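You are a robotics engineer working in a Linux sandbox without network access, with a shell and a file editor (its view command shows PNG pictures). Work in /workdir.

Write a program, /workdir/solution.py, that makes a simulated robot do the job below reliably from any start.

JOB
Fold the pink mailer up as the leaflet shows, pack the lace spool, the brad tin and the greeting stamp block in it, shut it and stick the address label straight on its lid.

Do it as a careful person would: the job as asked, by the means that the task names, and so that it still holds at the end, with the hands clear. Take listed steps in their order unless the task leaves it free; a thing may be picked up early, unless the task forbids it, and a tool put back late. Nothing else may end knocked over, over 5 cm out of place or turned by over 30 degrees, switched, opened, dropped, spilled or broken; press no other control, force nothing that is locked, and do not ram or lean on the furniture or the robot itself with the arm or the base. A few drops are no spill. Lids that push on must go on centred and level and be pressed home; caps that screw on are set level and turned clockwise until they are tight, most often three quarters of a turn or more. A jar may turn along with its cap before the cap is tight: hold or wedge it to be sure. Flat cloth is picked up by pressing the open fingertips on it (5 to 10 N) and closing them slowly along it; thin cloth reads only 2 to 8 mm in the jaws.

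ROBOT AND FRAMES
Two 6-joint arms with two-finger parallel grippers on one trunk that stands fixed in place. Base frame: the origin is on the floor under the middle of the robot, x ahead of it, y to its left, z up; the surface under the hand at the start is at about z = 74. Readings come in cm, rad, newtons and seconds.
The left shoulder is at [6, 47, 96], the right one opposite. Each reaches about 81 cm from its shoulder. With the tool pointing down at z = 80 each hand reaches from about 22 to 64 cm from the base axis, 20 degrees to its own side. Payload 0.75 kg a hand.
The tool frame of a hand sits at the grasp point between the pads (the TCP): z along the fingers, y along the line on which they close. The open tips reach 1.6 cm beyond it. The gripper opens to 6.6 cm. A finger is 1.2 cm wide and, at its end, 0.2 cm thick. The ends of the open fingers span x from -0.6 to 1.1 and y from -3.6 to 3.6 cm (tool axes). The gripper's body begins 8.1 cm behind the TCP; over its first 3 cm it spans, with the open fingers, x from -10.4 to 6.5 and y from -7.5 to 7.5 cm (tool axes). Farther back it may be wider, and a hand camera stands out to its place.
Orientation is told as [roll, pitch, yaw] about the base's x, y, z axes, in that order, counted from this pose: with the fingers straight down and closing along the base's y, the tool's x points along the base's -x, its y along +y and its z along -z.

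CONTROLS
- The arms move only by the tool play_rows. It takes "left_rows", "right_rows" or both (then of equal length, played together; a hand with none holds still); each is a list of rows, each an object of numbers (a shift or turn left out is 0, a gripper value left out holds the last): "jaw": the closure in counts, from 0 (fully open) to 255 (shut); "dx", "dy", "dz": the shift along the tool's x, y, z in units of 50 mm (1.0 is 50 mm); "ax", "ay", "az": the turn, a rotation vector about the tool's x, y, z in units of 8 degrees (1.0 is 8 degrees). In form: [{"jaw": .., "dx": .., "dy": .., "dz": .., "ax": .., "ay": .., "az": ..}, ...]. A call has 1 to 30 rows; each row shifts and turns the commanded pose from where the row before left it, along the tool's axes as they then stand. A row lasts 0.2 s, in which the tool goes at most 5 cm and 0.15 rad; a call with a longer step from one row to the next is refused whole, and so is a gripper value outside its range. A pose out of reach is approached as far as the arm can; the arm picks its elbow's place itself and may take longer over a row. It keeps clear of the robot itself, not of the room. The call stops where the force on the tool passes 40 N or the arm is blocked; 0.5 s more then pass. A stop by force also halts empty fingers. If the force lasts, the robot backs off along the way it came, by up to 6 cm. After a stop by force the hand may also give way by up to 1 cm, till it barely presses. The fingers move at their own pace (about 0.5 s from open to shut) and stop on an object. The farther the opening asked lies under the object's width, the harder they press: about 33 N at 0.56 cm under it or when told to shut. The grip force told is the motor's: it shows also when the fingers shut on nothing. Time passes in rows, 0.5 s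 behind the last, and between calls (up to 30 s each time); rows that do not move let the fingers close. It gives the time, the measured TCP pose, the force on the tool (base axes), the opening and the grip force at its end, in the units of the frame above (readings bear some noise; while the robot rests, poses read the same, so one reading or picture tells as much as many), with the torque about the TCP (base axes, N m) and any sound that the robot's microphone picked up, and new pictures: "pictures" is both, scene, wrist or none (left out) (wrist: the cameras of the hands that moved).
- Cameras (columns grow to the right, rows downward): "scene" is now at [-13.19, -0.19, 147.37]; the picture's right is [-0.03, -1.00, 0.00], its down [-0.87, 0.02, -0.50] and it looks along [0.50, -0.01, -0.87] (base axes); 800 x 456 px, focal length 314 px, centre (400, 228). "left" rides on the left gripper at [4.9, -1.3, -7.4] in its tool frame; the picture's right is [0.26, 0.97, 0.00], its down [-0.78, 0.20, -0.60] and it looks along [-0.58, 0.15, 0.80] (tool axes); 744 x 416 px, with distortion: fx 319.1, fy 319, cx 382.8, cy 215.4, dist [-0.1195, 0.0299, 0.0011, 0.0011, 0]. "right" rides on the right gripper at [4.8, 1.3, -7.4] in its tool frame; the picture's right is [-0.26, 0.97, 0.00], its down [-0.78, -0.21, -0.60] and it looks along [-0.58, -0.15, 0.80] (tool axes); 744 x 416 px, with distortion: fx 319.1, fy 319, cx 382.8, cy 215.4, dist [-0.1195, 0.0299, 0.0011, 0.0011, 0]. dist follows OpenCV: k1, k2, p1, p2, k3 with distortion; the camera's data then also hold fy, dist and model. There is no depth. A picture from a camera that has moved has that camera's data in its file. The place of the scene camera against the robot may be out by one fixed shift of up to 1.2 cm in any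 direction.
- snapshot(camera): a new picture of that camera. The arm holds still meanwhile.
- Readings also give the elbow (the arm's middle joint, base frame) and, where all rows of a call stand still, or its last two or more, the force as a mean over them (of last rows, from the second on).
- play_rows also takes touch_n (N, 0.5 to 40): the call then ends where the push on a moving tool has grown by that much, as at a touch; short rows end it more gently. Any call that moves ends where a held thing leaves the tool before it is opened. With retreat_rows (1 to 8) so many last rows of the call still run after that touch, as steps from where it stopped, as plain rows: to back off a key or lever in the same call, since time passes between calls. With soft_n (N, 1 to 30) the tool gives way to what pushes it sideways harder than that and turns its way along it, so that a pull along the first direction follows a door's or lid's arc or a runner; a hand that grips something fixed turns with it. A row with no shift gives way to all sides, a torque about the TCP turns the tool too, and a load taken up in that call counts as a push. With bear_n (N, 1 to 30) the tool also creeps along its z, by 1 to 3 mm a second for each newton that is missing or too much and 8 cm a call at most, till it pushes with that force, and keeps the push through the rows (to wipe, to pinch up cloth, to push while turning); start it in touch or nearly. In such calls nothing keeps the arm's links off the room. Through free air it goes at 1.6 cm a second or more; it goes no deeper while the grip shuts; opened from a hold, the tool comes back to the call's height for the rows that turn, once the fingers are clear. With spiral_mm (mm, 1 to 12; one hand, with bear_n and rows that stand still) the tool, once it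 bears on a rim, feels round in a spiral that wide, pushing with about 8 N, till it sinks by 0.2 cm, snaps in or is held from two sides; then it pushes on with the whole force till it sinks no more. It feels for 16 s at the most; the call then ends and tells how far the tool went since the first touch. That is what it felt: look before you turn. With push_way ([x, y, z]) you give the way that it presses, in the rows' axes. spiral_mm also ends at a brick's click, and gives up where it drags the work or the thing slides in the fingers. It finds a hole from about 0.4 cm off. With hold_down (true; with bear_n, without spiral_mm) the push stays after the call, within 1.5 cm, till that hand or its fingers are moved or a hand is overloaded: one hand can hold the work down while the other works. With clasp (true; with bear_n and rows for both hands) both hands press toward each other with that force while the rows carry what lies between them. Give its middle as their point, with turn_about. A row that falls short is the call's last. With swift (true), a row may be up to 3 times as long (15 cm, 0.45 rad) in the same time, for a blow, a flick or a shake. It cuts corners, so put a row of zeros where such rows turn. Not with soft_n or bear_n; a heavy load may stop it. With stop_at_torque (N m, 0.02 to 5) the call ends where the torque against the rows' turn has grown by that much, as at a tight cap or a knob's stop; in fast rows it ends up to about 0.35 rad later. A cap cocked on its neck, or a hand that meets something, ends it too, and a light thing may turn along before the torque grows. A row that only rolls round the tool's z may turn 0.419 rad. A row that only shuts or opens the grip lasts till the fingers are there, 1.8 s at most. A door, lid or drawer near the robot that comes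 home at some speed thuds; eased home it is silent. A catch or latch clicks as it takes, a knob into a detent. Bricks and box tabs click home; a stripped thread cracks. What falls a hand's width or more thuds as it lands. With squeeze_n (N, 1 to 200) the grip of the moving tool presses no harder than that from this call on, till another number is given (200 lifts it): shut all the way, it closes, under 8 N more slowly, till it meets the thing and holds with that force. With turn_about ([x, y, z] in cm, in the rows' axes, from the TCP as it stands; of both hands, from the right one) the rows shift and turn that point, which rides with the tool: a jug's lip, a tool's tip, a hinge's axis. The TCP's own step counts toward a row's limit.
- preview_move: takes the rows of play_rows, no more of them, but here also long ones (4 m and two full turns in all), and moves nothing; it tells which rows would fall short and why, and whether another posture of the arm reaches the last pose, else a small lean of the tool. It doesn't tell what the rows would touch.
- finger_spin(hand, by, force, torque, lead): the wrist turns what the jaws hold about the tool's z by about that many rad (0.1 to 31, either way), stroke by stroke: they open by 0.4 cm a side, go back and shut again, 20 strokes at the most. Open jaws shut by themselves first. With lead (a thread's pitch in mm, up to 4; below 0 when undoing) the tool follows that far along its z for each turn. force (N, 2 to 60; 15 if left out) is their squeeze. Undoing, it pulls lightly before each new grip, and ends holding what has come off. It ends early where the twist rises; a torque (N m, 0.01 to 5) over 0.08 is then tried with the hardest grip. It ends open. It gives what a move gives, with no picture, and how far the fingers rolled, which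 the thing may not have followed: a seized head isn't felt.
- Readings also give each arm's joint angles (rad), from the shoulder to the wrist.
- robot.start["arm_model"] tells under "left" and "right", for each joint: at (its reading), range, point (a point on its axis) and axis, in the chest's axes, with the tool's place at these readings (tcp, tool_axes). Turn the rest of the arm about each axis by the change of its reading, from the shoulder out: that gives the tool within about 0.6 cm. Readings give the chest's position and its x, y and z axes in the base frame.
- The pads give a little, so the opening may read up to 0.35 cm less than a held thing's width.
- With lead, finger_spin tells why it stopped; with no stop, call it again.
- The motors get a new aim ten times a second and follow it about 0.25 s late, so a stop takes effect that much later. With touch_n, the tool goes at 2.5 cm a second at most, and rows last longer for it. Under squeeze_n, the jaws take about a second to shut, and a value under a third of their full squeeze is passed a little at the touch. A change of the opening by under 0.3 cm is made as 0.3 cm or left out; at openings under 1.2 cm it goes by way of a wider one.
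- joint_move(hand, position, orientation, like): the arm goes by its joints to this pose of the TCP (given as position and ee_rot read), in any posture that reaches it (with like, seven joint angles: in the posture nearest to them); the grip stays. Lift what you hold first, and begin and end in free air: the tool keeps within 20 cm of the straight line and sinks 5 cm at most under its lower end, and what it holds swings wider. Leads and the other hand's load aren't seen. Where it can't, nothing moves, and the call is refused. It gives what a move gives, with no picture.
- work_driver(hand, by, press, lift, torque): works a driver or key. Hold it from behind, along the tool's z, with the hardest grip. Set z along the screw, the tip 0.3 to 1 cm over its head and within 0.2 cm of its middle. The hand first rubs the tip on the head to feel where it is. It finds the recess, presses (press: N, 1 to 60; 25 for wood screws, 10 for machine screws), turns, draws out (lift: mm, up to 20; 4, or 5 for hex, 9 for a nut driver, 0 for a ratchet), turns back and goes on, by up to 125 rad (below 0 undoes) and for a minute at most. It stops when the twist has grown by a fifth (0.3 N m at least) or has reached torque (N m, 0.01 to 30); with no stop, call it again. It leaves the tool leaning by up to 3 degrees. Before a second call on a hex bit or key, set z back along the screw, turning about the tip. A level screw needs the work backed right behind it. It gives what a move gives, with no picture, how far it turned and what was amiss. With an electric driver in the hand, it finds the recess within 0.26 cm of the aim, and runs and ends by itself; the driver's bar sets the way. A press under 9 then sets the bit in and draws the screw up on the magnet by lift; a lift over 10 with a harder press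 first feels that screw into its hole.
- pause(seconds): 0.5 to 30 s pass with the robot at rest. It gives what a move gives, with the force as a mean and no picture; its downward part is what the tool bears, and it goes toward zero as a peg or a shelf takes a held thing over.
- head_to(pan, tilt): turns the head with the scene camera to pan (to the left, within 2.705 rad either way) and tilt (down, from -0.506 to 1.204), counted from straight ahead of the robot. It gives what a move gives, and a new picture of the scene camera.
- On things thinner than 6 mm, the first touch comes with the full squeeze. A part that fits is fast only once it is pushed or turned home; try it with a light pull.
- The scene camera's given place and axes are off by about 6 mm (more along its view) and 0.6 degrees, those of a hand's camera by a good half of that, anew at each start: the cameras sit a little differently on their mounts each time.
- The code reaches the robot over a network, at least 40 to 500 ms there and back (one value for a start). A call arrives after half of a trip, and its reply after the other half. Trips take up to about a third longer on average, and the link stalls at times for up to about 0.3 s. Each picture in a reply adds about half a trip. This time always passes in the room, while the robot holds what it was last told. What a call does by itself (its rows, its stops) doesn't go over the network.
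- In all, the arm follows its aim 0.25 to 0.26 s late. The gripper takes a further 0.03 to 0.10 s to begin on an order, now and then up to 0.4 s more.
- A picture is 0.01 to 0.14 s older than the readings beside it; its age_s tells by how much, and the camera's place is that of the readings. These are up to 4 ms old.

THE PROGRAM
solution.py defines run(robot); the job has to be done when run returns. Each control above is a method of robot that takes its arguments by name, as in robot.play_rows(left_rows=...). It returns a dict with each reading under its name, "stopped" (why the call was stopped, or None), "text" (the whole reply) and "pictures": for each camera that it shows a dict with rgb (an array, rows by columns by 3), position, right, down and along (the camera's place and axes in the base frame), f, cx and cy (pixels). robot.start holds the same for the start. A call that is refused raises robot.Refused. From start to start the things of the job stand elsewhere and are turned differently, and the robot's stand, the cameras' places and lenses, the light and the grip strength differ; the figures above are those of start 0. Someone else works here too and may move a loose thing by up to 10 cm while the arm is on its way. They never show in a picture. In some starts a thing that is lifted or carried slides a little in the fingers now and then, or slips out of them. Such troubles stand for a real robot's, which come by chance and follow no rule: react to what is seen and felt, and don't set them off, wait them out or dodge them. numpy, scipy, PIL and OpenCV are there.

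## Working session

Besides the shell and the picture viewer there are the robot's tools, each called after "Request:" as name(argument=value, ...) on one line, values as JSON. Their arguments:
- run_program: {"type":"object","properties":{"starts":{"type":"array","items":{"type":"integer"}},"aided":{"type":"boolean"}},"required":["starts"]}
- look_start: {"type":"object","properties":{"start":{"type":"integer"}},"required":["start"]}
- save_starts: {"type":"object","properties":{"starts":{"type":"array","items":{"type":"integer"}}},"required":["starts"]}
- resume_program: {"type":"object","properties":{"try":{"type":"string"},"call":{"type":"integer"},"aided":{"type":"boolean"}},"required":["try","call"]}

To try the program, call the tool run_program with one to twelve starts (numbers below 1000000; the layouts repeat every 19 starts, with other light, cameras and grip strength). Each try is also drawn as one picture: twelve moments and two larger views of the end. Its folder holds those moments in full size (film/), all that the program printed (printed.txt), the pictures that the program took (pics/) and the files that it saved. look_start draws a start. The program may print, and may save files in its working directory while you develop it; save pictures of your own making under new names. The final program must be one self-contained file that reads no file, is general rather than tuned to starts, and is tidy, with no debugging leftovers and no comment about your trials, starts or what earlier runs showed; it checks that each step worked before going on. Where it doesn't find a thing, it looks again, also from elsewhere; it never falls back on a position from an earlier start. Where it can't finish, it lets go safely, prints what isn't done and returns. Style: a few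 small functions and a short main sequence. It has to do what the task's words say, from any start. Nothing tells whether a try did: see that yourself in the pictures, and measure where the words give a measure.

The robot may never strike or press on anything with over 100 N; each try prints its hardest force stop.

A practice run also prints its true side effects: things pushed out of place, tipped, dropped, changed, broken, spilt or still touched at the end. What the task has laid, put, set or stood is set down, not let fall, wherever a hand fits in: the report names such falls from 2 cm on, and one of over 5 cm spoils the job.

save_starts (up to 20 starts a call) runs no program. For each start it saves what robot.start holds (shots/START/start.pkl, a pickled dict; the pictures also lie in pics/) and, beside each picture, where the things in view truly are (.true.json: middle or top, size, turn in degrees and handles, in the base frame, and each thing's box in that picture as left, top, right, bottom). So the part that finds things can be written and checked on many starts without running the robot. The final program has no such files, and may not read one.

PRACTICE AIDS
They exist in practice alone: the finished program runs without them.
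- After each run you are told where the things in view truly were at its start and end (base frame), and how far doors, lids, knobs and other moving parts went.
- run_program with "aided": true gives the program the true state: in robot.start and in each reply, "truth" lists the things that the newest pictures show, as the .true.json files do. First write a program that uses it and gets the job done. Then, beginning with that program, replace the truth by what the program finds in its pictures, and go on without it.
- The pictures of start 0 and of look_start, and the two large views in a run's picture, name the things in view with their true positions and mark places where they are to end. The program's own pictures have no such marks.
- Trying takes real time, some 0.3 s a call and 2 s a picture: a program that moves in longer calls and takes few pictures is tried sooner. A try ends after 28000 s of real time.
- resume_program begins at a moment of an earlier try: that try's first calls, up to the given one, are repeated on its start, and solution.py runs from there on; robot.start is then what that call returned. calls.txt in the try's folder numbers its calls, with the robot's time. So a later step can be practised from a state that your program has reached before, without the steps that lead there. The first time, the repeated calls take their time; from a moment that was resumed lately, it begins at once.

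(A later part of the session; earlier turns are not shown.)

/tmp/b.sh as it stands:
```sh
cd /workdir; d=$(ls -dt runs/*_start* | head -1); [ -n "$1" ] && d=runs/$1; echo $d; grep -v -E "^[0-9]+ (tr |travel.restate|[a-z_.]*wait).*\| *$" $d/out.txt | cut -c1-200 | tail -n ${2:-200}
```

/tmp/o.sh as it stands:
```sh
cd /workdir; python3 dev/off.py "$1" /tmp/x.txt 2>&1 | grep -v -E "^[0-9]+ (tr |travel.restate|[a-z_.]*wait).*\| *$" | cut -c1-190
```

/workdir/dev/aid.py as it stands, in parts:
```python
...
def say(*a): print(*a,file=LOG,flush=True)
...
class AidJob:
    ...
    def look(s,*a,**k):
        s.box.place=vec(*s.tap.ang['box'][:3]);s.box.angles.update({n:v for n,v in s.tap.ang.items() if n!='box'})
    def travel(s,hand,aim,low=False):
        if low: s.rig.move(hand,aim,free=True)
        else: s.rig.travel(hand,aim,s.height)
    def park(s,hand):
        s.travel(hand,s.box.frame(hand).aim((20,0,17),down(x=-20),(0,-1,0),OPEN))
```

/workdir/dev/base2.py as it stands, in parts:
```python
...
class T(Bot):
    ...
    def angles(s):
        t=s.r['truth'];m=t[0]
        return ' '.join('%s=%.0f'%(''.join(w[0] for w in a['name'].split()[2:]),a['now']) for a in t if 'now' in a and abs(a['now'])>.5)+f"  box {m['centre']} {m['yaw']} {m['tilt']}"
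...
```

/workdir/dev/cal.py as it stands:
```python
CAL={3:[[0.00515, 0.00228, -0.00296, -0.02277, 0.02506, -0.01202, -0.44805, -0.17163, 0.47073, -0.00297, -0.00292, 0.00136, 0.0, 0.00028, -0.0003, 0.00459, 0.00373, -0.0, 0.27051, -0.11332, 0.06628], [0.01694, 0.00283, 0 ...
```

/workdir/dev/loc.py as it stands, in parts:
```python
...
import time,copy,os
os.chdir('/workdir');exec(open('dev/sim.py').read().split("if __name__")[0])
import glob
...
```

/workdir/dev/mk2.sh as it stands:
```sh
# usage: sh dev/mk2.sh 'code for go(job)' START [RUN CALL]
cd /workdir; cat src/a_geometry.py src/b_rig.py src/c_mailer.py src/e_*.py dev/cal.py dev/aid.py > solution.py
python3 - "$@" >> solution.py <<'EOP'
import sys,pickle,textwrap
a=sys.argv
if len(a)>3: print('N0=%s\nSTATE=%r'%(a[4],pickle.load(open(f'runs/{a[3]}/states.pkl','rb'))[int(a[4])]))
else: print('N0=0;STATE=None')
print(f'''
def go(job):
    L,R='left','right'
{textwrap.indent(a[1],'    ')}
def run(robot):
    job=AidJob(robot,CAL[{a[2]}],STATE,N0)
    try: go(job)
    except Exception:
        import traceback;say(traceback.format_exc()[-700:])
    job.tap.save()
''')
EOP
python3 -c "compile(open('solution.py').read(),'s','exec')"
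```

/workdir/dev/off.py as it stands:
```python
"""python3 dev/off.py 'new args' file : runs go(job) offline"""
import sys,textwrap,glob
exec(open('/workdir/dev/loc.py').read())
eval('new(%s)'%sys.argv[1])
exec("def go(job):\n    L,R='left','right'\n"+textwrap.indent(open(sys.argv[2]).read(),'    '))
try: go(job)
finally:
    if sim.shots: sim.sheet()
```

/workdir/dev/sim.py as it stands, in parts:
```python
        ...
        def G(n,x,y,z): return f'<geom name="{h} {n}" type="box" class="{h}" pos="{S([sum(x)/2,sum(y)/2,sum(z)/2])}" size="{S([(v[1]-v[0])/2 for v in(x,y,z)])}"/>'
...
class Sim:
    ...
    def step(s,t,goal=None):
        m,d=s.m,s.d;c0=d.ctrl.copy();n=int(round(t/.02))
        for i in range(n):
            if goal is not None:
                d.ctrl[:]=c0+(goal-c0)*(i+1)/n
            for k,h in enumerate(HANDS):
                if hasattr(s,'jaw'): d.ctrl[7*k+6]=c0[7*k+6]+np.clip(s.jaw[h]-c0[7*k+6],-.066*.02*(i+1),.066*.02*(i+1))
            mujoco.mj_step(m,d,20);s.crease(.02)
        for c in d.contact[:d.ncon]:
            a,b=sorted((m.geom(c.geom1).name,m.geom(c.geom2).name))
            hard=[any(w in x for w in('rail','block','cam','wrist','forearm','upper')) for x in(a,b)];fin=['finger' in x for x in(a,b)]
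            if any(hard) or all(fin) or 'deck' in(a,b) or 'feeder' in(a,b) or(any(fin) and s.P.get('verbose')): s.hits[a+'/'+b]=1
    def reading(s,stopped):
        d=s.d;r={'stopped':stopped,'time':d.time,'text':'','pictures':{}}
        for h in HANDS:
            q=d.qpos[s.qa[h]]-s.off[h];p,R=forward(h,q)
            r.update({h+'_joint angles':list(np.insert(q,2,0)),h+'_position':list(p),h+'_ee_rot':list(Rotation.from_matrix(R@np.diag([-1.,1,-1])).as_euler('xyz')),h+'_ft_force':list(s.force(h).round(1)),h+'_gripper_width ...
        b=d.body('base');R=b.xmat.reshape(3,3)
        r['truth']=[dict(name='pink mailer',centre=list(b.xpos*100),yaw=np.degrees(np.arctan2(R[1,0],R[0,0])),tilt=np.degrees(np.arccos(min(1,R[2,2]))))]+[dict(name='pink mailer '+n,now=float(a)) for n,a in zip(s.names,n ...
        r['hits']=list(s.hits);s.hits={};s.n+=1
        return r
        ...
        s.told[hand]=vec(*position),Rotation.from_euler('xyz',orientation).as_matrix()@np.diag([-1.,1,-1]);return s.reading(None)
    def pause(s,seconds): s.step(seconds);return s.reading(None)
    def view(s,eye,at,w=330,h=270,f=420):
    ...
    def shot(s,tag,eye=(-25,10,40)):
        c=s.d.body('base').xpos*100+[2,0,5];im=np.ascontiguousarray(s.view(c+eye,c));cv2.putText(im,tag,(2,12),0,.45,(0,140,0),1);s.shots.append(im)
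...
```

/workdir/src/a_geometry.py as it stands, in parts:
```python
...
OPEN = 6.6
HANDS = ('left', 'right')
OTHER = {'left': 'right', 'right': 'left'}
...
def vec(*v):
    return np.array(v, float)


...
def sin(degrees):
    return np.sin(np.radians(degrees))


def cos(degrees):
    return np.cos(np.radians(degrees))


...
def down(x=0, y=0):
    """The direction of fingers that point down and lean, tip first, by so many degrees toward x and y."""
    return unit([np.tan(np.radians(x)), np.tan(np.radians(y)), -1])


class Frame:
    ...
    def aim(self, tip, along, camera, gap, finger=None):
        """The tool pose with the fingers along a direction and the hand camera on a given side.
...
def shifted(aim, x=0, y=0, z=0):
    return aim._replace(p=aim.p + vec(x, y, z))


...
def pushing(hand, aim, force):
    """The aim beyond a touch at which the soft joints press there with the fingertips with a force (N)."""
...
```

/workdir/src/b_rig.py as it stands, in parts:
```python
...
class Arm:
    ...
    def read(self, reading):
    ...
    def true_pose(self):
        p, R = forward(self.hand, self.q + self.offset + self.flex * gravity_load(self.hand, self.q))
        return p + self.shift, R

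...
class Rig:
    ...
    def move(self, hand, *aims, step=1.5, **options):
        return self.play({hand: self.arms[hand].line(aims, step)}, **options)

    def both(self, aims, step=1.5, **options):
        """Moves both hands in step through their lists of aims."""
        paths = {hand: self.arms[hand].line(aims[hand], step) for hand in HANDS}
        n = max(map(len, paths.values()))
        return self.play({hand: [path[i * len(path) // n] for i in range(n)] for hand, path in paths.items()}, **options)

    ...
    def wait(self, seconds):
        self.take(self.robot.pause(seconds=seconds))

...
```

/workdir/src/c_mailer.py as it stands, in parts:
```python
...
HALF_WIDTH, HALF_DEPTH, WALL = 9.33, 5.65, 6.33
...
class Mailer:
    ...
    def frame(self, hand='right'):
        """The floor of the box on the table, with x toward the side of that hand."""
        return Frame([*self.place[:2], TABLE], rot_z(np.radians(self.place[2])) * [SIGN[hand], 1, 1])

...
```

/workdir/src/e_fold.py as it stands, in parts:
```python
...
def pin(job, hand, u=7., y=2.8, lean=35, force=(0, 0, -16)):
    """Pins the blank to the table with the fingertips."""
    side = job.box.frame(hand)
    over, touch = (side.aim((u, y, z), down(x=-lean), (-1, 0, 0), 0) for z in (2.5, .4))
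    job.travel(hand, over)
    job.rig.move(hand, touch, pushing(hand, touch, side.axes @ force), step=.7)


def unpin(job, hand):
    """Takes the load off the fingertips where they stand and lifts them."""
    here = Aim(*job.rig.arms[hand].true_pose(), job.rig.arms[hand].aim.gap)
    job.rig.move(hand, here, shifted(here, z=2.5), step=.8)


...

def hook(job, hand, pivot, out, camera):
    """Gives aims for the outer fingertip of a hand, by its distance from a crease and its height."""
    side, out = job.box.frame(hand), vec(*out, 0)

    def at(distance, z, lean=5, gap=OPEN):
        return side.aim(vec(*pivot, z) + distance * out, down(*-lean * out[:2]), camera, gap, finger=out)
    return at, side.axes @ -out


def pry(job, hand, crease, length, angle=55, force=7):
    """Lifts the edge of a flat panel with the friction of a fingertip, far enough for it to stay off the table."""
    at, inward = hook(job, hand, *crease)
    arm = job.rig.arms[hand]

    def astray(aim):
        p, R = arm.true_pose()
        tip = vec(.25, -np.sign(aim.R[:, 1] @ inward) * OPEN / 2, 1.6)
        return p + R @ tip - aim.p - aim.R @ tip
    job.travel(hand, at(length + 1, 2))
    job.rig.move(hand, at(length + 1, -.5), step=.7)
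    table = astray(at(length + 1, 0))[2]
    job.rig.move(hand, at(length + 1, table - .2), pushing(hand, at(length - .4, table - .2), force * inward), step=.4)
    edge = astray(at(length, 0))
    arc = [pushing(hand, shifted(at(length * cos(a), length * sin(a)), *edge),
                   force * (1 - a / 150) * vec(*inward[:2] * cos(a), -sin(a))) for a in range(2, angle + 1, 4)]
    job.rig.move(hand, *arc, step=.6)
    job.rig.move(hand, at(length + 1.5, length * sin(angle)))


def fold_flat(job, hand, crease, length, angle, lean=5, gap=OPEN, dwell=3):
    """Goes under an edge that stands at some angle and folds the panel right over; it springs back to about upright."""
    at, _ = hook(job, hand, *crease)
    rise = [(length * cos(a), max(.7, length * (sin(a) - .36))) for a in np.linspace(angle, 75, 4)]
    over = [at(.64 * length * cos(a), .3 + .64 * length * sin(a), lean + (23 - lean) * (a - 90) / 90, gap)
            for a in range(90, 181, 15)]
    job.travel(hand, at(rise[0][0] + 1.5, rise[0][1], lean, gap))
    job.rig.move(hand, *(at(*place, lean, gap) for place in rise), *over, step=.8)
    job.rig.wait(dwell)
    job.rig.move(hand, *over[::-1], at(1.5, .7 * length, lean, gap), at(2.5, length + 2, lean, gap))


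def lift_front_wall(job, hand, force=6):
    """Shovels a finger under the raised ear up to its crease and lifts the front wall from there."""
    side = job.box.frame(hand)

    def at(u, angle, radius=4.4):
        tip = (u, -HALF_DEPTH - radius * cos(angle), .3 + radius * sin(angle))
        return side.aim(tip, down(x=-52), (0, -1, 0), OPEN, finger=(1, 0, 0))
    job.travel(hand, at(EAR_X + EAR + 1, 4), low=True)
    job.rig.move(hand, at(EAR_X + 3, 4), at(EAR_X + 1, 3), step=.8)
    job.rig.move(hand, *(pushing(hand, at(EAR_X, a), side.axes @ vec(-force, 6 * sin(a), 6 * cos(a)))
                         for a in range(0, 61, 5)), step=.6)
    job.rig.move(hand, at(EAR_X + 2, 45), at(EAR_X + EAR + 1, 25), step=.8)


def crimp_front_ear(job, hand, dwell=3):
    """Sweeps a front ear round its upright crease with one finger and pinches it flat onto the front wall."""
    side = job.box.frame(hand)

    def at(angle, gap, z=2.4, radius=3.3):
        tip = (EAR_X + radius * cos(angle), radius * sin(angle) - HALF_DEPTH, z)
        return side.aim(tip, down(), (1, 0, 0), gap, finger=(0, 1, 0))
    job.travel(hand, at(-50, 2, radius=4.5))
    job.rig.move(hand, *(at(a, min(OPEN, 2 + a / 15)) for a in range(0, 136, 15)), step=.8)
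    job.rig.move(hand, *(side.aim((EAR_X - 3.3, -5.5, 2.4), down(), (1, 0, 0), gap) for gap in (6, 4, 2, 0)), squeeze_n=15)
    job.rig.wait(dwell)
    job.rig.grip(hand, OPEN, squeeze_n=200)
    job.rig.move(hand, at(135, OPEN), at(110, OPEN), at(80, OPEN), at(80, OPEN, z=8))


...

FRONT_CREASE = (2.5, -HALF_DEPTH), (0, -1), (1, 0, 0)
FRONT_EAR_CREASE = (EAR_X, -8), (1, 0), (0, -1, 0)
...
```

Request:
resume_program(try="034_start0", call=36, aided=true)

```text
start 0: the program ran to its end; ended at 118 s after 15 calls; force stops 0; side effects: swap box is still touched; picture: runs/035_start0/film.png
truly, at the start (base frame, cm): pink mailer middle [31.5, -7.0, 74.1], turned -54.0 degrees; lace spool middle [28.0, 34.5, 75.3], turned 88.0 degrees; pink mailer inside top [31.9, -6.8, 74.3], turned -54.0 degrees; brad tin middle [27.6, 25.1, 75.3], turned -92.0 degrees; greeting stamp block middle [32.8, 29.6, 75.3], turned -92.0 degrees; address label middle [39.6, 29.4, 82.0], turned -92.0 degrees; pink mailer back wall middle [38.6, -1.8, 74.1], turned to -0.0 degrees (shut 90.0, open 0.0); pink mailer left back ear middle [31.7, 7.4, 74.1], turned to 0.0 degrees (shut 90.0, open 0.0); pink mailer lid middle [45.6, 3.3, 74.1], turned to -0.0 degrees (shut 90.0, open 0.0); pink mailer left outer wall middle [24.1, 3.0, 74.1], turned to -0.0 degrees (shut 90.0, open 0.0); pink mailer right back ear middle [45.3, -11.1, 74.1], turned to 0.0 degrees (shut 90.0, open 0.0); pink mailer front wall middle [24.5, -12.2, 74.1], turned to 0.0 degrees (shut 90.0, open 0.0); pink mailer left lid wing middle [39.4, 11.8, 74.1], turned to 0.0 degrees (shut 90.0, open 0.0); pink mailer right outer wall middle [39.0, -17.1, 74.1], turned to -0.0 degrees (shut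 90.0, open 0.0); pink mailer left wall top middle [22.1, 5.8, 74.1], turned to 0.0 degrees (shut 90.0, open 0.0); pink mailer right lid wing middle [51.9, -5.1, 74.1], turned to 0.0 degrees (shut 90.0, open 0.0)
truly, at the end (base frame, cm): pink mailer middle [43.8, -2.6, 74.1], turned -44.0 degrees; lace spool middle [28.0, 34.5, 75.3], turned 88.0 degrees; pink mailer inside top [44.1, -2.4, 74.3], turned -44.0 degrees; brad tin middle [27.6, 25.1, 75.3], turned -92.0 degrees; greeting stamp block middle [32.8, 29.6, 75.3], turned -92.0 degrees; address label middle [39.6, 29.4, 82.0], turned -92.0 degrees; pink mailer left outer wall middle [34.8, 6.0, 74.2], turned to 0.1 degrees (shut 90.0, open 0.0); pink mailer left back ear middle [41.5, 11.6, 74.2], turned to 0.8 degrees (shut 90.0, open 0.0); pink mailer back wall middle [49.9, 3.7, 74.2], turned to 0.0 degrees (shut 90.0, open 0.0); pink mailer left wall top middle [32.3, 8.4, 74.2], turned to -0.0 degrees (shut 90.0, open 0.0); pink mailer front wall middle [38.0, -8.7, 75.7], turned to 29.6 degrees (shut 90.0, open 0.0); pink mailer left front ear middle [29.8, -0.7, 75.6], turned to 0.0 degrees (shut 90.0, open 0.0); pink mailer right front ear middle [46.6, -16.0, 76.6], turned to 25.6 degrees (shut 90.0, open 0.0); pink mailer left inner wall middle [29.8, 10.8, 74.2], turned to -0.0 degrees (shut 90.0, open 0.0); pink mailer left lid wing middle [48.3, 17.3, 74.2], turned to 0.8 degrees (shut 90.0, open 0.0); pink mailer lid middle [55.9, 10.0, 74.2], turned to -0.0 degrees (shut 90.0, open 0.0)
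truly, parts that move: pink mailer back wall turns from 90 (shut) to 0 (open) degrees: -0 at the start, -0 to -0 on the way, 0 at the end; pink mailer left back ear turns from 90 (shut) to 0 (open) degrees: 0 at the start, 0 to 0.9 on the way, 0.8 at the end; pink mailer lid turns from 90 (shut) to 0 (open) degrees: -0 at the start, -0 to -0 on the way, -0 at the end; pink mailer left outer wall turns from 90 (shut) to 0 (open) degrees: -0 at the start, -0 to 0.3 on the way, 0.1 at the end; pink mailer right back ear turns from 90 (shut) to 0 (open) degrees: 0 at the start, 0 to 0 on the way, 0 at the end; pink mailer front wall turns from 90 (shut) to 0 (open) degrees: 0 at the start, 0 to 72.9 on the way, 29.6 at the end; pink mailer left lid wing turns from 90 (shut) to 0 (open) degrees: 0 at the start, 0 to 0.8 on the way, 0.8 at the end; pink mailer right outer wall turns from 90 (shut) to 0 (open) degrees: -0 at the start, -0 to 0.1 on the way, 0.1 at the end
```

```bash
sh /tmp/b.sh
```

```text
runs/035_start0
37 go.unpin l [1.2 0.3 3] e[0.1 0.1 0] F[-5 4 -5] w0.0 | fw=35 rfe=25 box[37 -5.2 -88 0] 
39 go.pin l [6 2.7 0.6] e[-0.8 2.3 2.9] F[-4 6 22] w0.0 |  
41 go.fold_flat r [1 -0.8 1.4] e[-1.4 -2.2 -0.2] F[2 -11 11] w6.6 | fw=67 box[38.8 -4.9 -79 0] 
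43 go.fold_flat r [2.4 -4.8 8.8] e[0 0.1 0.2] F[-3 3 -2] w6.6 | fw=49 box[39.8 -5.1 -72 0] 
45 tr r [12.5 -10.7 2.1] e[0.6 -0.5 -0.3] F[5 -8 9] w1.9 | fw=14 rfe=18 box[40.6 -4.7 -67 0] 
46 go.crimp_front_ear r [6.5 -6.3 2.5] e[-0.2 0.3 0.1] F[-2 6 -2] w6.6 | fw=23 rfe=26 box[43.8 -2.6 -44 0] 
47 go.crimp_front_ear r [5.3 -5 2.6] e[-0.4 0.4 0.2] F[0 0 2] w0.0 | fw=21 
49 crimp_front_ear.grip r [5.3 -5.2 2.6] e[-0.4 0.3 0.2] F[2 -2 1] w6.6 | fw=30 
50 go.crimp_front_ear r [9.4 -5.4 8.4] e[-0.2 0.3 0.4] F[0 0 -3] w6.6 |  
```

```bash
cd /workdir; python3 - <<'E'
s=open('src/e_fold.py').read()
a=s.index('def hook(');b=s.index('def pry(')
s=s[:a]+'''def hook(job, hand, pivot, out, camera, tilt=(0, 0)):
    """Gives aims for the outer fingertip of a hand, by its distance from a crease and its height."""
    side, out = job.box.frame(hand), vec(*out, 0)

    def at(distance, z, lean=5, gap=OPEN):
        return side.aim(vec(*pivot, z) + distance * out, down(*(tilt - lean * out[:2])), camera, gap, finger=out)
    return at, side.axes @ -out


'''+s[b:]
a=s.index('def fold_flat(');b=s.index('def lift_front_wall(')
s=s[:a]+'''def fold_flat(job, hand, crease, length, angle, force, lean=5, gap=OPEN, dwell=3):
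    """Goes under an edge that stands at some angle and folds the panel right over; it springs back to about upright."""
    at, inward = hook(job, hand, *crease)
    radius = .72 * length

    def behind(a):
        if a < 90:
            return at(length * cos(a), max(.7, length * sin(a) + radius - length), lean, gap)
        return at(radius * cos(a), .4 + (radius - .4) * sin(a), lean + (23 - lean) * (a - 90) / 90, gap)
    start = behind(angle)
    job.travel(hand, shifted(start, *-1.5 * inward))
    job.rig.move(hand, start, *(pushing(hand, behind(a), force * vec(*inward[:2] * sin(a), cos(a)))
                                for a in np.linspace(angle + 10, 180, 12)), step=.8)
    job.rig.wait(dwell)
    job.rig.move(hand, *map(behind, range(165, 89, -15)), at(1.5, radius, lean, gap), at(2.5, length + 2, lean, gap))


'''+s[b:]
s=s.replace("FRONT_CREASE = (2.5, -HALF_DEPTH), (0, -1), (1, 0, 0)","FRONT_CREASE = (3.5, -HALF_DEPTH), (0, -1), (-1, 0, 0), (-35, 0)")
open('src/e_fold.py','w').write(s)
E
cat > /tmp/x.txt <<'E'
unpin(job,L);pin(job,L,u=1,y=2.4,force=(0,-3,-17));job.look()
fold_flat(job,R,FRONT_CREASE,WALL,35,6);job.look()
E
sh /tmp/o.sh "err=.1,place=(37,-5,-88),angles={'front wall':35,'right front ear':25}" | grep -v "^ ";
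echo "job.tap.snapshot(camera='scene')" >> /tmp/x.txt
sh dev/mk2.sh "$(cat /tmp/x.txt)" 0 034_start0 36
```

```text
1 go.unpin l [33.1 -2.9 29.1] e[0 0.2 0.2] F[0 0 0] w6.6 | fw=35 rfe=25 box[37 -5 -88 0] 
5 go.pin l [0.9 2.3 0.6] e[-1 2.1 3.2] F[1 2 19] w-0.3 |  
9 go.fold_flat r [1.7 -1.9 1.4] e[-2.2 -3.3 0.5] F[2 -2 2] w6.6 | fw=68 box[37.7 -4.9 -85.7 0] force
11 go.fold_flat r [3.6 -4.6 8.6] e[0.1 0.2 0] F[0 0 0] w6.6 | fw=45 box[38.7 -4.9 -80.2 0] 
```

Request:
resume_program(try="034_start0", call=36, aided=true)

```text
start 0: the program ran to its end; ended at 99 s after 8 calls; force stops 1, the hardest at 52 N; side effects: none; picture: runs/036_start0/film.png
truly, at the start (base frame, cm): pink mailer middle [31.5, -7.0, 74.1], turned -54.0 degrees; lace spool middle [28.0, 34.5, 75.3], turned 88.0 degrees; pink mailer inside top [31.9, -6.8, 74.3], turned -54.0 degrees; brad tin middle [27.6, 25.1, 75.3], turned -92.0 degrees; greeting stamp block middle [32.8, 29.6, 75.3], turned -92.0 degrees; address label middle [39.6, 29.4, 82.0], turned -92.0 degrees; pink mailer back wall middle [38.6, -1.8, 74.1], turned to -0.0 degrees (shut 90.0, open 0.0); pink mailer left back ear middle [31.7, 7.4, 74.1], turned to 0.0 degrees (shut 90.0, open 0.0); pink mailer lid middle [45.6, 3.3, 74.1], turned to -0.0 degrees (shut 90.0, open 0.0); pink mailer left outer wall middle [24.1, 3.0, 74.1], turned to -0.0 degrees (shut 90.0, open 0.0); pink mailer right back ear middle [45.3, -11.1, 74.1], turned to 0.0 degrees (shut 90.0, open 0.0); pink mailer front wall middle [24.5, -12.2, 74.1], turned to 0.0 degrees (shut 90.0, open 0.0); pink mailer left lid wing middle [39.4, 11.8, 74.1], turned to 0.0 degrees (shut 90.0, open 0.0); pink mailer right outer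 wall middle [39.0, -17.1, 74.1], turned to -0.0 degrees (shut 90.0, open 0.0); pink mailer left wall top middle [22.1, 5.8, 74.1], turned to 0.0 degrees (shut 90.0, open 0.0); pink mailer right lid wing middle [51.9, -5.1, 74.1], turned to 0.0 degrees (shut 90.0, open 0.0)
truly, at the end (base frame, cm): pink mailer middle [40.1, -4.7, 74.2], turned -75.0 degrees; lace spool middle [28.0, 34.5, 75.3], turned 88.0 degrees; pink mailer inside top [40.5, -4.6, 74.3], turned -75.0 degrees; brad tin middle [27.6, 25.1, 75.3], turned -92.0 degrees; greeting stamp block middle [32.8, 29.6, 75.3], turned -92.0 degrees; address label middle [39.6, 29.4, 82.0], turned -92.0 degrees; pink mailer back wall middle [48.7, -2.4, 74.2], turned to -0.0 degrees (shut 90.0, open 0.0); pink mailer front wall middle [32.7, -6.6, 76.5], turned to 48.2 degrees (shut 90.0, open 0.0); pink mailer left outer wall middle [37.0, 7.4, 74.2], turned to 0.1 degrees (shut 90.0, open 0.0); pink mailer right front ear middle [36.3, -17.3, 77.1], turned to 24.3 degrees (shut 90.0, open 0.0); pink mailer left back ear middle [45.6, 8.7, 74.2], turned to 0.4 degrees (shut 90.0, open 0.0); pink mailer left front ear middle [29.8, 4.5, 76.4], turned to 0.0 degrees (shut 90.0, open 0.0); pink mailer left wall top middle [36.1, 10.8, 74.2], turned to 0.0 degrees (shut 90.0, open 0.0); pink mailer right outer wall middle [43.3, -16.8, 74.2], turned to -0.0 degrees (shut 90.0, open 0.0); pink mailer right back ear middle [51.4, -13.6, 74.2], turned to 0.1 degrees (shut 90.0, open 0.0); pink mailer lid middle [57.0, -0.3, 74.2], turned to 0.0 degrees (shut 90.0, open 0.0)
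truly, parts that move: pink mailer back wall turns from 90 (shut) to 0 (open) degrees: -0 at the start, -0 to 0.4 on the way, -0 at the end; pink mailer left back ear turns from 90 (shut) to 0 (open) degrees: 0 at the start, 0 to 0.4 on the way, 0.4 at the end; pink mailer lid turns from 90 (shut) to 0 (open) degrees: -0 at the start, -0 to -0 on the way, 0 at the end; pink mailer left outer wall turns from 90 (shut) to 0 (open) degrees: -0 at the start, -0 to 0.1 on the way, 0.1 at the end; pink mailer right back ear turns from 90 (shut) to 0 (open) degrees: 0 at the start, 0 to 0.1 on the way, 0.1 at the end; pink mailer front wall turns from 90 (shut) to 0 (open) degrees: 0 at the start, 0 to 62.4 on the way, 48.2 at the end; pink mailer left lid wing turns from 90 (shut) to 0 (open) degrees: 0 at the start, 0 to 0 on the way, 0 at the end; pink mailer right outer wall turns from 90 (shut) to 0 (open) degrees: -0 at the start, -0 to -0 on the way, -0 at the end
```

```bash
sh /tmp/b.sh
```

```text
runs/036_start0
37 go.unpin l [1.2 0.3 3] e[0.1 0.1 0] F[-5 4 -5] w0.0 | fw=35 rfe=25 box[37 -5.2 -88 0] 
39 go.pin l [1 2.7 0.6] e[-0.9 2.5 3.3] F[-4 6 20] w0.0 |  
41 go.fold_flat r [2 -0.7 1.7] e[-1.9 -2.2 0.8] F[8 -13 21] w6.6 | fw=62 box[39 -4.5 -80 0] stopped in row 22 (right hand): the force on the tool passed its limit at 52 N (
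42 fold_flat.wait | fw=59 
43 go.fold_flat r [3.3 -4.6 9.7] e[-0.2 0.2 1.1] F[-4 4 -2] w6.6 | fw=48 box[40.1 -4.7 -75 0] 
```

```bash
cd /workdir; cat > /tmp/x.txt <<'E'
unpin(job,L);pin(job,L,u=1,y=2.4,force=(0,-3,-17));job.look()
old=job.rig.move
def mv(h,*aims,**k):
    if len(aims)>12:
        for i,a in enumerate(aims):
            old(h,a,**k)
            if i in(2,4,6,8): sim.shot(str(i),(-12,-42,14))
    else: old(h,*aims,**k)
job.rig.move=mv
fold_flat(job,R,FRONT_CREASE,WALL,35,6);job.look()
E
sh /tmp/o.sh "err=.1,place=(37,-5,-88),angles={'front wall':35,'right front ear':25}" | grep -v "^ "
```

```text
1 go.unpin l [33.1 -2.9 29.1] e[0 0.2 0.2] F[0 0 0] w6.6 | fw=35 rfe=25 box[37 -5 -88 0] 
5 go.pin l [0.9 2.3 0.6] e[-1 2.1 3.2] F[1 2 19] w-0.3 |  
6 travel.mv r [22.8 -5.1 26.4] e[0 0 0] F[0 0 0] w6.6 |  
9 fold_flat.mv r [3.6 -7.7 2] e[0.1 -0.1 -0.2] F[0 0 0] w6.6 |  
10 fold_flat.mv r [3.7 -5.9 3.4] e[0 -0.3 -0.2] F[1 -3 1] w6.6 | fw=53 
11 fold_flat.mv r [3.8 -5.1 4.2] e[0 -0.6 -0.2] F[-1 -2 -2] w6.6 | fw=63 
12 fold_flat.mv r [3.8 -3.8 4.8] e[-0.2 -0.7 -0.1] F[0 -3 -2] w6.6 | fw=75 
13 fold_flat.mv r [3.8 -2.9 5] e[-0.3 -1.1 -0.2] F[1 -5 2] w6.6 | fw=85 
14 fold_flat.mv r [3.6 -2.2 4.7] e[-0.6 -1.6 -0.4] F[5 -10 6] w6.6 | fw=93 
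15 fold_flat.mv r [3.4 -2.1 4.6] e[-0.9 -2.2 -0.3] F[10 -17 10] w6.7 | fw=96 
16 fold_flat.mv r [3 -2.1 4.3] e[-1.3 -2.9 -0.3] F[9 -18 12] w6.7 |  
17 fold_flat.mv r [2.5 -1.7 4.1] e[-1.8 -3 0] F[8 -18 11] w6.7 | fw=94 box[37.6 -4.9 -87.2 0] 
18 fold_flat.mv r [2.1 -1.6 3.7] e[-2.1 -3.3 0.3] F[8 -20 15] w6.7 |  
19 fold_flat.mv r [1.6 -1.7 2.9] e[-2.5 -3.5 0.3] F[6 -21 16] w6.7 |  
20 fold_flat.mv r [1.9 -1.6 1.5] e[-2.1 -3.4 -0.3] F[-3 -11 2] w6.7 | fw=69 box[37.9 -4.8 -85.8 0] 
21 fold_flat.mv r [1.9 -1.6 1.4] e[-1.9 -3.1 0.5] F[7 -5 12] w6.6 |  force
23 fold_flat.mv r [3.6 -4.5 8.7] e[0.1 0.3 0.1] F[0 0 0] w6.6 | fw=49 box[38.7 -4.9 -81 0] 
```

View /workdir/v/a.png

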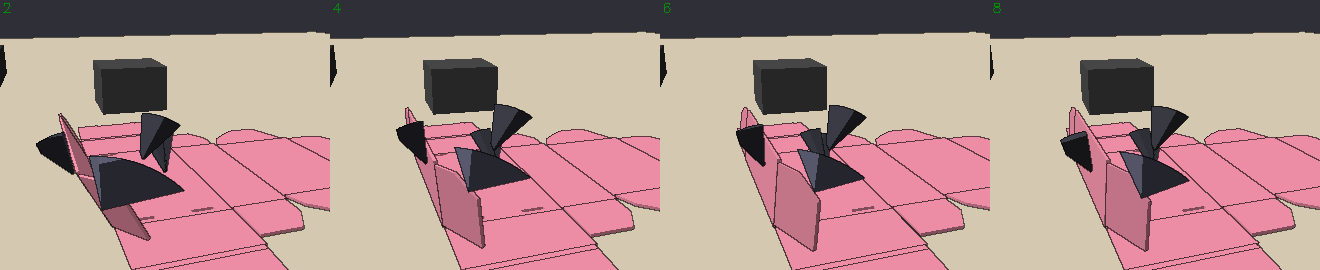

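```bash
cd /workdir; python3 - <<'E'
s=open('src/e_fold.py').read()
a=s.index('def pry(');b=s.index('def fold_flat')
s=s[:a]+'''def pry(job, hand, crease, length, angle=55, force=7, pinned=None):
    """Lifts the edge of a flat panel with the friction of a fingertip, far enough for it to stay off the table."""
    at, inward = hook(job, hand, *crease)
    arm = job.rig.arms[hand]

    def astray(aim):
        p, R = arm.true_pose()
        tip = vec(.25, -np.sign(aim.R[:, 1] @ inward) * OPEN / 2, 1.6)
        return p + R @ tip - aim.p - aim.R @ tip
    job.travel(hand, at(length + 1, 2))
    job.rig.move(hand, at(length + 1, -.5), step=.7)
    table = astray(at(length + 1, 0))[2]
    job.rig.move(hand, at(length + 1, table - .2), pushing(hand, at(length - .4, table - .2), 6 * inward), step=.4)
    edge = astray(at(length, 0))
    arc = [pushing(hand, shifted(at(length * cos(a), length * sin(a)), *edge),
                   force * vec(*inward[:2] * cos(a), -sin(a)) + .3 * force * vec(*inward[:2] * sin(a), cos(a)) * min(1, a / 15))
           for a in range(0, angle + 1, 3)]
    if pinned:
        job.rig.both({hand: arc[:1], OTHER[hand]: [pushing(OTHER[hand], pinned, vec(0, 0, -20) - .5 * force * inward)]}, step=.5)
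    job.rig.move(hand, *arc, step=.6)
    paths = {hand: [at(length + 1.5, length * sin(angle))]}
    if pinned:
        job.rig.both({**paths, OTHER[hand]: [pushing(OTHER[hand], pinned, vec(0, 0, -16))]})
    else:
        job.rig.move(hand, *paths[hand])


'''+s[b:]
s=s.replace("side.axes @ force), step=.7)\n","side.axes @ force), step=.7)\n    return touch\n")
open('src/e_fold.py','w').write(s)
E
cat > /tmp/x.txt <<'E'
job.park(R);t=pin(job,L,u=5,y=2);job.look()
for f in (10,13,16,19):
    say('##',f)
    pry(job,R,((-3.5,-HALF_DEPTH),(0,-1),(1,0,0)),WALL,45,f,t);job.look()
    if job.box.angles['front wall']>8: break
E
sh /tmp/o.sh "err=.1,place=(37,-5,-88)" | grep -v "^ "; sh dev/mk2.sh "$(cat /tmp/x.txt)" 0 026_start0 16
```

```text
1 tr r [22.9 -5 26.4] e[0.1 0 0] F[0 0 0] w6.6 |  box[37 -5 -88 0] 
7 go.pin l [5 2.1 0.6] e[-1.1 1 2.6] F[0 0 18] w-0.3 |  
## 10
9 go.pry r [-3.6 -9.9 0.3] e[-0.1 -0.2 0.6] F[5 -3 27] w6.6 |  
10 go.pry r [-3.3 -8.6 0.3] e[-0.5 -2.1 0] F[6 -11 7] w6.7 |  
11 pry.both l [5.1 2.1 0.6] e[-0.8 3 3.4] F[0 6 31] w-0.3 r [-3.3 -8.6 0.4] e[-1.2 -3 -0.4] F[0 -10 1] w6.7 |  
12 go.pry r [-3.2 -7.1 4.6] e[-1.5 -3 0.1] F[-1 -10 4] w6.7 | fw=42 
13 pry.both l [5.1 2 0.6] e[-1.1 1 2.6] F[0 0 15] w-0.3 r [-3.5 -10.2 4.7] e[0 0 -0.1] F[0 0 0] w6.6 | fw=16 
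```

Request:
resume_program(try="026_start0", call=16, aided=true)

```text
start 0: the program ran to its end; ended at 60 s after 9 calls; force stops 0; side effects: swap box is still touched; picture: runs/037_start0/film.png
truly, at the start (base frame, cm): pink mailer middle [31.5, -7.0, 74.1], turned -54.0 degrees; lace spool middle [28.0, 34.5, 75.3], turned 88.0 degrees; pink mailer inside top [31.9, -6.8, 74.3], turned -54.0 degrees; brad tin middle [27.6, 25.1, 75.3], turned -92.0 degrees; greeting stamp block middle [32.8, 29.6, 75.3], turned -92.0 degrees; address label middle [39.6, 29.4, 82.0], turned -92.0 degrees; pink mailer back wall middle [38.6, -1.8, 74.1], turned to -0.0 degrees (shut 90.0, open 0.0); pink mailer left back ear middle [31.7, 7.4, 74.1], turned to 0.0 degrees (shut 90.0, open 0.0); pink mailer lid middle [45.6, 3.3, 74.1], turned to -0.0 degrees (shut 90.0, open 0.0); pink mailer left outer wall middle [24.1, 3.0, 74.1], turned to -0.0 degrees (shut 90.0, open 0.0); pink mailer right back ear middle [45.3, -11.1, 74.1], turned to 0.0 degrees (shut 90.0, open 0.0); pink mailer front wall middle [24.5, -12.2, 74.1], turned to 0.0 degrees (shut 90.0, open 0.0); pink mailer left lid wing middle [39.4, 11.8, 74.1], turned to 0.0 degrees (shut 90.0, open 0.0); pink mailer right outer wall middle [39.0, -17.1, 74.1], turned to -0.0 degrees (shut 90.0, open 0.0); pink mailer left wall top middle [22.1, 5.8, 74.1], turned to 0.0 degrees (shut 90.0, open 0.0); pink mailer right lid wing middle [51.9, -5.1, 74.1], turned to 0.0 degrees (shut 90.0, open 0.0)
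truly, at the end (base frame, cm): pink mailer middle [37.1, -5.2, 74.1], turned -87.0 degrees; lace spool middle [28.0, 34.5, 75.3], turned 88.0 degrees; pink mailer inside top [37.5, -5.2, 74.3], turned -87.0 degrees; brad tin middle [27.6, 25.1, 75.3], turned -92.0 degrees; greeting stamp block middle [32.8, 29.6, 75.3], turned -92.0 degrees; address label middle [39.6, 29.4, 82.0], turned -92.0 degrees; pink mailer front wall middle [28.4, -5.7, 74.8], turned to 12.4 degrees (shut 90.0, open 0.0); pink mailer left outer wall middle [36.5, 7.3, 74.2], turned to 0.0 degrees (shut 90.0, open 0.0); pink mailer left back ear middle [45.2, 6.7, 74.2], turned to 0.0 degrees (shut 90.0, open 0.0); pink mailer back wall middle [45.9, -4.8, 74.2], turned to 0.0 degrees (shut 90.0, open 0.0); pink mailer left front ear middle [27.9, 5.8, 74.8], turned to 0.0 degrees (shut 90.0, open 0.0); pink mailer left wall top middle [36.3, 10.7, 74.2], turned to -0.0 degrees (shut 90.0, open 0.0); pink mailer left inner wall middle [36.1, 14.2, 74.2], turned to -0.0 degrees (shut 90.0, open 0.0); pink mailer left lid wing middle [54.0, 6.1, 74.2], turned to 0.1 degrees (shut 90.0, open 0.0); pink mailer right front ear middle [29.1, -17.1, 74.8], turned to 0.0 degrees (shut 90.0, open 0.0); pink mailer lid middle [54.5, -4.4, 74.2], turned to -0.0 degrees (shut 90.0, open 0.0)
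truly, parts that move: pink mailer back wall turns from 90 (shut) to 0 (open) degrees: -0 at the start, -0 to -0 on the way, 0 at the end; pink mailer left back ear turns from 90 (shut) to 0 (open) degrees: 0 at the start, 0 to 0 on the way, 0 at the end; pink mailer lid turns from 90 (shut) to 0 (open) degrees: -0 at the start, -0 to -0 on the way, -0 at the end; pink mailer left outer wall turns from 90 (shut) to 0 (open) degrees: -0 at the start, -0 to -0 on the way, 0 at the end; pink mailer right back ear turns from 90 (shut) to 0 (open) degrees: 0 at the start, 0 to 0 on the way, 0 at the end; pink mailer front wall turns from 90 (shut) to 0 (open) degrees: 0 at the start, 0 to 12.4 on the way, 12.4 at the end; pink mailer left lid wing turns from 90 (shut) to 0 (open) degrees: 0 at the start, 0 to 0.1 on the way, 0.1 at the end; pink mailer right outer wall turns from 90 (shut) to 0 (open) degrees: -0 at the start, -0 to -0 on the way, 0 at the end
```

```bash
sh /tmp/b.sh
```

```text
runs/037_start0
17 tr r [19.9 -0.2 17] e[-0.1 -0.2 0] F[-2 5 -1] w6.6 |  box[37.1 -5.2 -87 0] 
19 go.pin l [4.9 2.1 0.6] e[-1.2 1 2.6] F[-1 0 20] w0.0 |  
## 10
21 go.pry r [-3.5 -10 0.4] e[0 -0.3 0.6] F[10 -5 20] w6.6 |  
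22 go.pry r [-3.5 -8.6 0.4] e[-0.7 -2 0] F[11 -12 8] w6.6 |  
23 pry.both l [5.1 2.1 0.6] e[-0.9 3 3.4] F[-3 8 23] w0.0 r [-3.4 -8.5 0.4] e[-1.2 -2.9 -0.4] F[-6 -7 -2] w6.6 |  
24 go.pry r [-1.7 -4 4.7] e[0.2 0.2 0] F[0 0 -3] w6.6 | fw=12 
25 pry.both l [5.1 2.1 0.6] e[-1.2 1 2.6] F[1 -1 11] w0.0 r [-3.6 -10.3 4.8] e[-0.1 -0.1 0.1] F[-6 3 -2] w6.6 |  
```

```bash
cd /workdir; cat > /tmp/x.txt <<'E'
job.park(R);t=pin(job,L,u=5,y=2);job.look()
pry(job,R,((-3.5,-HALF_DEPTH),(0,-1),(1,0,0)),WALL,48,15,t);job.look()
unpin(job,L);pin(job,L,u=1,y=2.4,force=(0,-3,-17));job.look()
fold_flat(job,R,FRONT_CREASE,WALL,job.box.angles['front wall'],6);job.look()
job.tap.snapshot(camera='scene')
E
sh dev/mk2.sh "$(cat /tmp/x.txt)" 0 026_start0 16
```

```text
(no output)
```

Request:
resume_program(try="026_start0", call=16, aided=true)

```text
start 0: the program ran to its end; ended at 72 s after 15 calls; force stops 1, the hardest at 40 N; side effects: none; picture: runs/038_start0/film.png
truly, at the start (base frame, cm): pink mailer middle [31.5, -7.0, 74.1], turned -54.0 degrees; lace spool middle [28.0, 34.5, 75.3], turned 88.0 degrees; pink mailer inside top [31.9, -6.8, 74.3], turned -54.0 degrees; brad tin middle [27.6, 25.1, 75.3], turned -92.0 degrees; greeting stamp block middle [32.8, 29.6, 75.3], turned -92.0 degrees; address label middle [39.6, 29.4, 82.0], turned -92.0 degrees; pink mailer back wall middle [38.6, -1.8, 74.1], turned to -0.0 degrees (shut 90.0, open 0.0); pink mailer left back ear middle [31.7, 7.4, 74.1], turned to 0.0 degrees (shut 90.0, open 0.0); pink mailer lid middle [45.6, 3.3, 74.1], turned to -0.0 degrees (shut 90.0, open 0.0); pink mailer left outer wall middle [24.1, 3.0, 74.1], turned to -0.0 degrees (shut 90.0, open 0.0); pink mailer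 right back ear middle [45.3, -11.1, 74.1], turned to 0.0 degrees (shut 90.0, open 0.0); pink mailer front wall middle [24.5, -12.2, 74.1], turned to 0.0 degrees (shut 90.0, open 0.0); pink mailer left lid wing middle [39.4, 11.8, 74.1], turned to 0.0 degrees (shut 90.0, open 0.0); pink mailer right outer wall middle [39.0, -17.1, 74.1], turned to -0.0 degrees (shut 90.0, open 0.0); pink mailer left wall top middle [22.1, 5.8, 74.1], turned to 0.0 degrees (shut 90.0, open 0.0); pink mailer right lid wing middle [51.9, -5.1, 74.1], turned to 0.0 degrees (shut 90.0, open 0.0)
truly, at the end (base frame, cm): pink mailer middle [37.1, -5.2, 74.2], turned -87.0 degrees; lace spool middle [28.0, 34.5, 75.3], turned 88.0 degrees; pink mailer inside top [37.5, -5.2, 74.3], turned -87.0 degrees; brad tin middle [27.6, 25.1, 75.3], turned -92.0 degrees; greeting stamp block middle [32.8, 29.6, 75.3], turned -92.0 degrees; address label middle [39.6, 29.4, 82.0], turned -92.0 degrees; pink mailer front wall middle [28.6, -5.6, 75.2], turned to 20.2 degrees (shut 90.0, open 0.0); pink mailer back wall middle [45.9, -4.8, 74.2], turned to -0.0 degrees (shut 90.0, open 0.0); pink mailer left front ear middle [28.1, 5.9, 75.2], turned to 0.0 degrees (shut 90.0, open 0.0); pink mailer right front ear middle [29.2, -17.1, 75.2], turned to 0.0 degrees (shut 90.0, open 0.0); pink mailer right back ear middle [46.3, -16.3, 74.2], turned to 0.0 degrees (shut 90.0, open 0.0); pink mailer right outer wall middle [37.7, -17.7, 74.2], turned to 0.0 degrees (shut 90.0, open 0.0); pink mailer left back ear middle [45.2, 6.7, 74.2], turned to 0.0 degrees (shut 90.0, open 0.0); pink mailer left outer wall middle [36.5, 7.3, 74.2], turned to 0.0 degrees (shut 90.0, open 0.0); pink mailer lid middle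 [54.5, -4.3, 74.1], turned to 0.0 degrees (shut 90.0, open 0.0); pink mailer right wall top middle [37.9, -21.2, 74.2], turned to -0.0 degrees (shut 90.0, open 0.0)
truly, parts that move: pink mailer back wall turns from 90 (shut) to 0 (open) degrees: -0 at the start, -0 to -0 on the way, -0 at the end; pink mailer left back ear turns from 90 (shut) to 0 (open) degrees: 0 at the start, 0 to 0 on the way, 0 at the end; pink mailer lid turns from 90 (shut) to 0 (open) degrees: -0 at the start, -0 to -0 on the way, 0 at the end; pink mailer left outer wall turns from 90 (shut) to 0 (open) degrees: -0 at the start, -0 to -0 on the way, 0 at the end; pink mailer right back ear turns from 90 (shut) to 0 (open) degrees: 0 at the start, 0 to 0 on the way, 0 at the end; pink mailer front wall turns from 90 (shut) to 0 (open) degrees: 0 at the start, 0 to 47.6 on the way, 20.2 at the end; pink mailer left lid wing turns from 90 (shut) to 0 (open) degrees: 0 at the start, 0 to 0.1 on the way, 0.1 at the end; pink mailer right outer wall turns from 90 (shut) to 0 (open) degrees: -0 at the start, -0 to -0 on the way, 0 at the end
```

```bash
sh /tmp/b.sh
```

```text
runs/038_start0
17 tr r [20 -0.1 17.1] e[0 -0.1 0.1] F[-2 5 -1] w6.6 |  box[37.1 -5.2 -87 0] 
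19 go.pin l [4.9 2.2 0.6] e[-1.3 1.1 2.6] F[-2 2 19] w0.0 |  
21 go.pry r [-3.5 -9.9 0.4] e[0 -0.2 0.7] F[8 -4 18] w6.6 |  
22 go.pry r [-3.4 -8.6 0.4] e[-0.6 -2.1 -0.1] F[10 -12 8] w6.6 |  
23 pry.both l [5 2.2 0.6] e[-0.6 3.9 3.6] F[-4 11 23] w0.0 r [-3.4 -8.5 0.4] e[-1.9 -4.4 -0.6] F[-6 -11 -3] w6.6 |  
24 go.pry r [-3.4 -6.6 5.1] e[-2.3 -3.8 0.4] F[1 -13 6] w6.6 | fw=48 
25 pry.both l [5 2.1 0.6] e[-1.2 1 2.6] F[-1 0 8] w0.0 r [-3.5 -10.2 5.1] e[0 -0.1 0.1] F[-5 3 -1] w6.6 | fw=20 
26 go.unpin l [5.1 2.1 3.1] e[0.1 0.1 0] F[-4 3 -4] w0.0 |  
28 go.pin l [-1.1 3.6 7] e[-2.9 3.3 9.6] F[-3 1 0] w1.0 |  stopped in row 4 (left hand): the force on the tool passed its limit at 40 N (th
29 tr r [0.2 -10.7 4.5] e[1.3 -0.7 -4.5] F[-1 0 -1] w6.6 |  stopped in row 3 (right hand): the arm was blocked (hand on the other arm); the 
31 tr r [0.3 -11.5 4.2] e[-4.7 -1.4 -4.8] F[4 -2 0] w6.6 |  stopped in row 6 (right hand): the arm was blocked; the commanded pose is now th
t):
  File "solution.py", line 642, in run
    try: go(job)
         ~~^^^^^
  File "solution.py", line 638, in go
    fold_flat(job,R,FRONT_CREASE,WALL,job.box.angles['front wall'],6);job.look()
    ~~~~~~~~~^^^^^^^^^^^^^^^^^^^^^^^^^^^^^^^^^^^^^^^^^^^^^^^^^^^^^^^^
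  File "solution.py", line 478, in fold_flat
    job.travel(hand, shifted(start, *-1.5 * inward))
    ~~~~~~~~~~^^^^^^^^^^^^^^^^^^^^^^^^^^^^^^^^^^^^^^
  File "solution.py", line 627, in travel
    else: s.rig.travel(hand,aim,s.height)
          ~~~~~~~~~~~~^^^^^^^^^^^^^^^^^^^
  File "solution.py", line 322, in travel
    raise Failed(f'the {hand} arm was stopped on its way')
<run_path>.Failed: the right arm was stopped on its way
```

```bash
cd /workdir; python3 - <<'E'
s=open('dev/sim.py').read()
s=s.replace("        for c in d.contact[:d.ncon]:\n","""        if not hasattr(s,'G'): s.G={h:[i for i in range(m.ngeom) if m.geom(i).name.startswith(h+' ') and any(w in m.geom(i).name for w in('rail','block','cam','wrist','forearm','finger'))] for h in HANDS};s.near=(9,'')
        for a in s.G['left']+s.G['right']:
            for b in (s.G['right'] if a in s.G['left'] else [])+[m.geom('deck').id,m.geom('feeder').id]+([] if 'finger' in m.geom(a).name else [m.geom('table').id]):
                if np.linalg.norm(d.geom_xpos[a]-d.geom_xpos[b])<.25 or b<3:
                    v=100*mujoco.mj_geomDistance(m,d,a,b,.02,None)
                    if 0!=v<min(1.5,s.near[0]): s.near=(v,m.geom(a).name+'~'+m.geom(b).name)
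        for c in d.contact[:d.ncon]:
""")
s=s.replace("r['hits']=list(s.hits);","r['hits']=list(s.hits)+(['%s %.1f'%s.near[::-1]] if getattr(s,'near',(9,))[0]<9 else []);s.near=(9,'');")
s=s.replace("    def pause(s,seconds)","    def snapshot(s,camera): return {}\n    def pause(s,seconds)")
open('dev/sim.py','w').write(s)
s=open('src/e_fold.py').read()
a=s.index('def lift_front_wall(');b=s.index('def crimp_front_ear(')
open('dev/old_shovel.py','w').write(s[a:b])
s=s[:a]+s[b:]
open('src/e_fold.py','w').write(s)
E
cat > /tmp/x.txt <<'E'
job.park(R);t=pin(job,L,u=5,y=2);job.look()
pry(job,R,((-3.5,-HALF_DEPTH),(0,-1),(1,0,0)),WALL,48,15,t);job.look()
job.park(R);unpin(job,L);pin(job,L,u=1,y=2.4,force=(0,-3,-17));job.look()
fold_flat(job,R,FRONT_CREASE,WALL,job.box.angles['front wall'],6);job.look()
job.tap.snapshot(camera='scene')
E
sh /tmp/o.sh "err=.1,place=(37,-5,-88)" | grep -v "^ "; sh dev/mk2.sh "$(cat /tmp/x.txt)" 0 026_start0 16
```

```text
1 tr r [22.9 -5 26.4] e[0.1 0 0] F[0 0 0] w6.6 |  box[37 -5 -88 0] 
7 go.pin l [5 2.1 0.6] e[-1.1 1 2.6] F[0 0 18] w-0.3 |  
9 go.pry r [-3.6 -9.9 0.3] e[-0.1 -0.2 0.6] F[5 -3 27] w6.6 |   right rail~deck 0.4
10 go.pry r [-3.3 -8.6 0.3] e[-0.5 -2.1 0] F[6 -11 7] w6.7 |   right rail~deck 0.4
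11 pry.both l [5.1 2 0.6] e[-0.5 3.8 3.5] F[0 8 31] w-0.3 r [-3.3 -8.6 0.4] e[-1.8 -4.5 -0.6] F[0 -16 2] w6.7 |  
12 go.pry r [-3.2 -6.8 4.9] e[-2.2 -4 0.4] F[0 -13 8] w6.7 | fw=46 
13 pry.both l [5.1 2 0.6] e[-1.1 1 2.6] F[0 -1 15] w-0.3 r [-3.5 -10.2 4.9] e[0 0 -0.1] F[0 0 0] w6.6 | fw=18 
15 go.unpin l [4.9 2.2 3.3] e[-0.1 0.1 0.2] F[0 0 0] w-0.3 |  
17 go.pin l [0.9 2.5 0.6] e[-1 2.2 3.2] F[0 2 19] w-0.3 |  
18 tr r [3.5 -10.1 1.1] e[0 -0.2 0.1] F[0 0 0] w6.6 |   right rail~deck 1.2
19 go.fold_flat r [3.4 2 2.2] e[-0.4 0.3 1.2] F[1 0 19] w6.5 | fw=176 lfe=-52 rfe=-46 box[37.2 -5 -87.5 0] 
21 go.fold_flat r [3.6 -4.5 8.7] e[0.1 0.3 0.1] F[0 0 0] w6.6 | fw=97 lfe=-40 rfe=-35 
```

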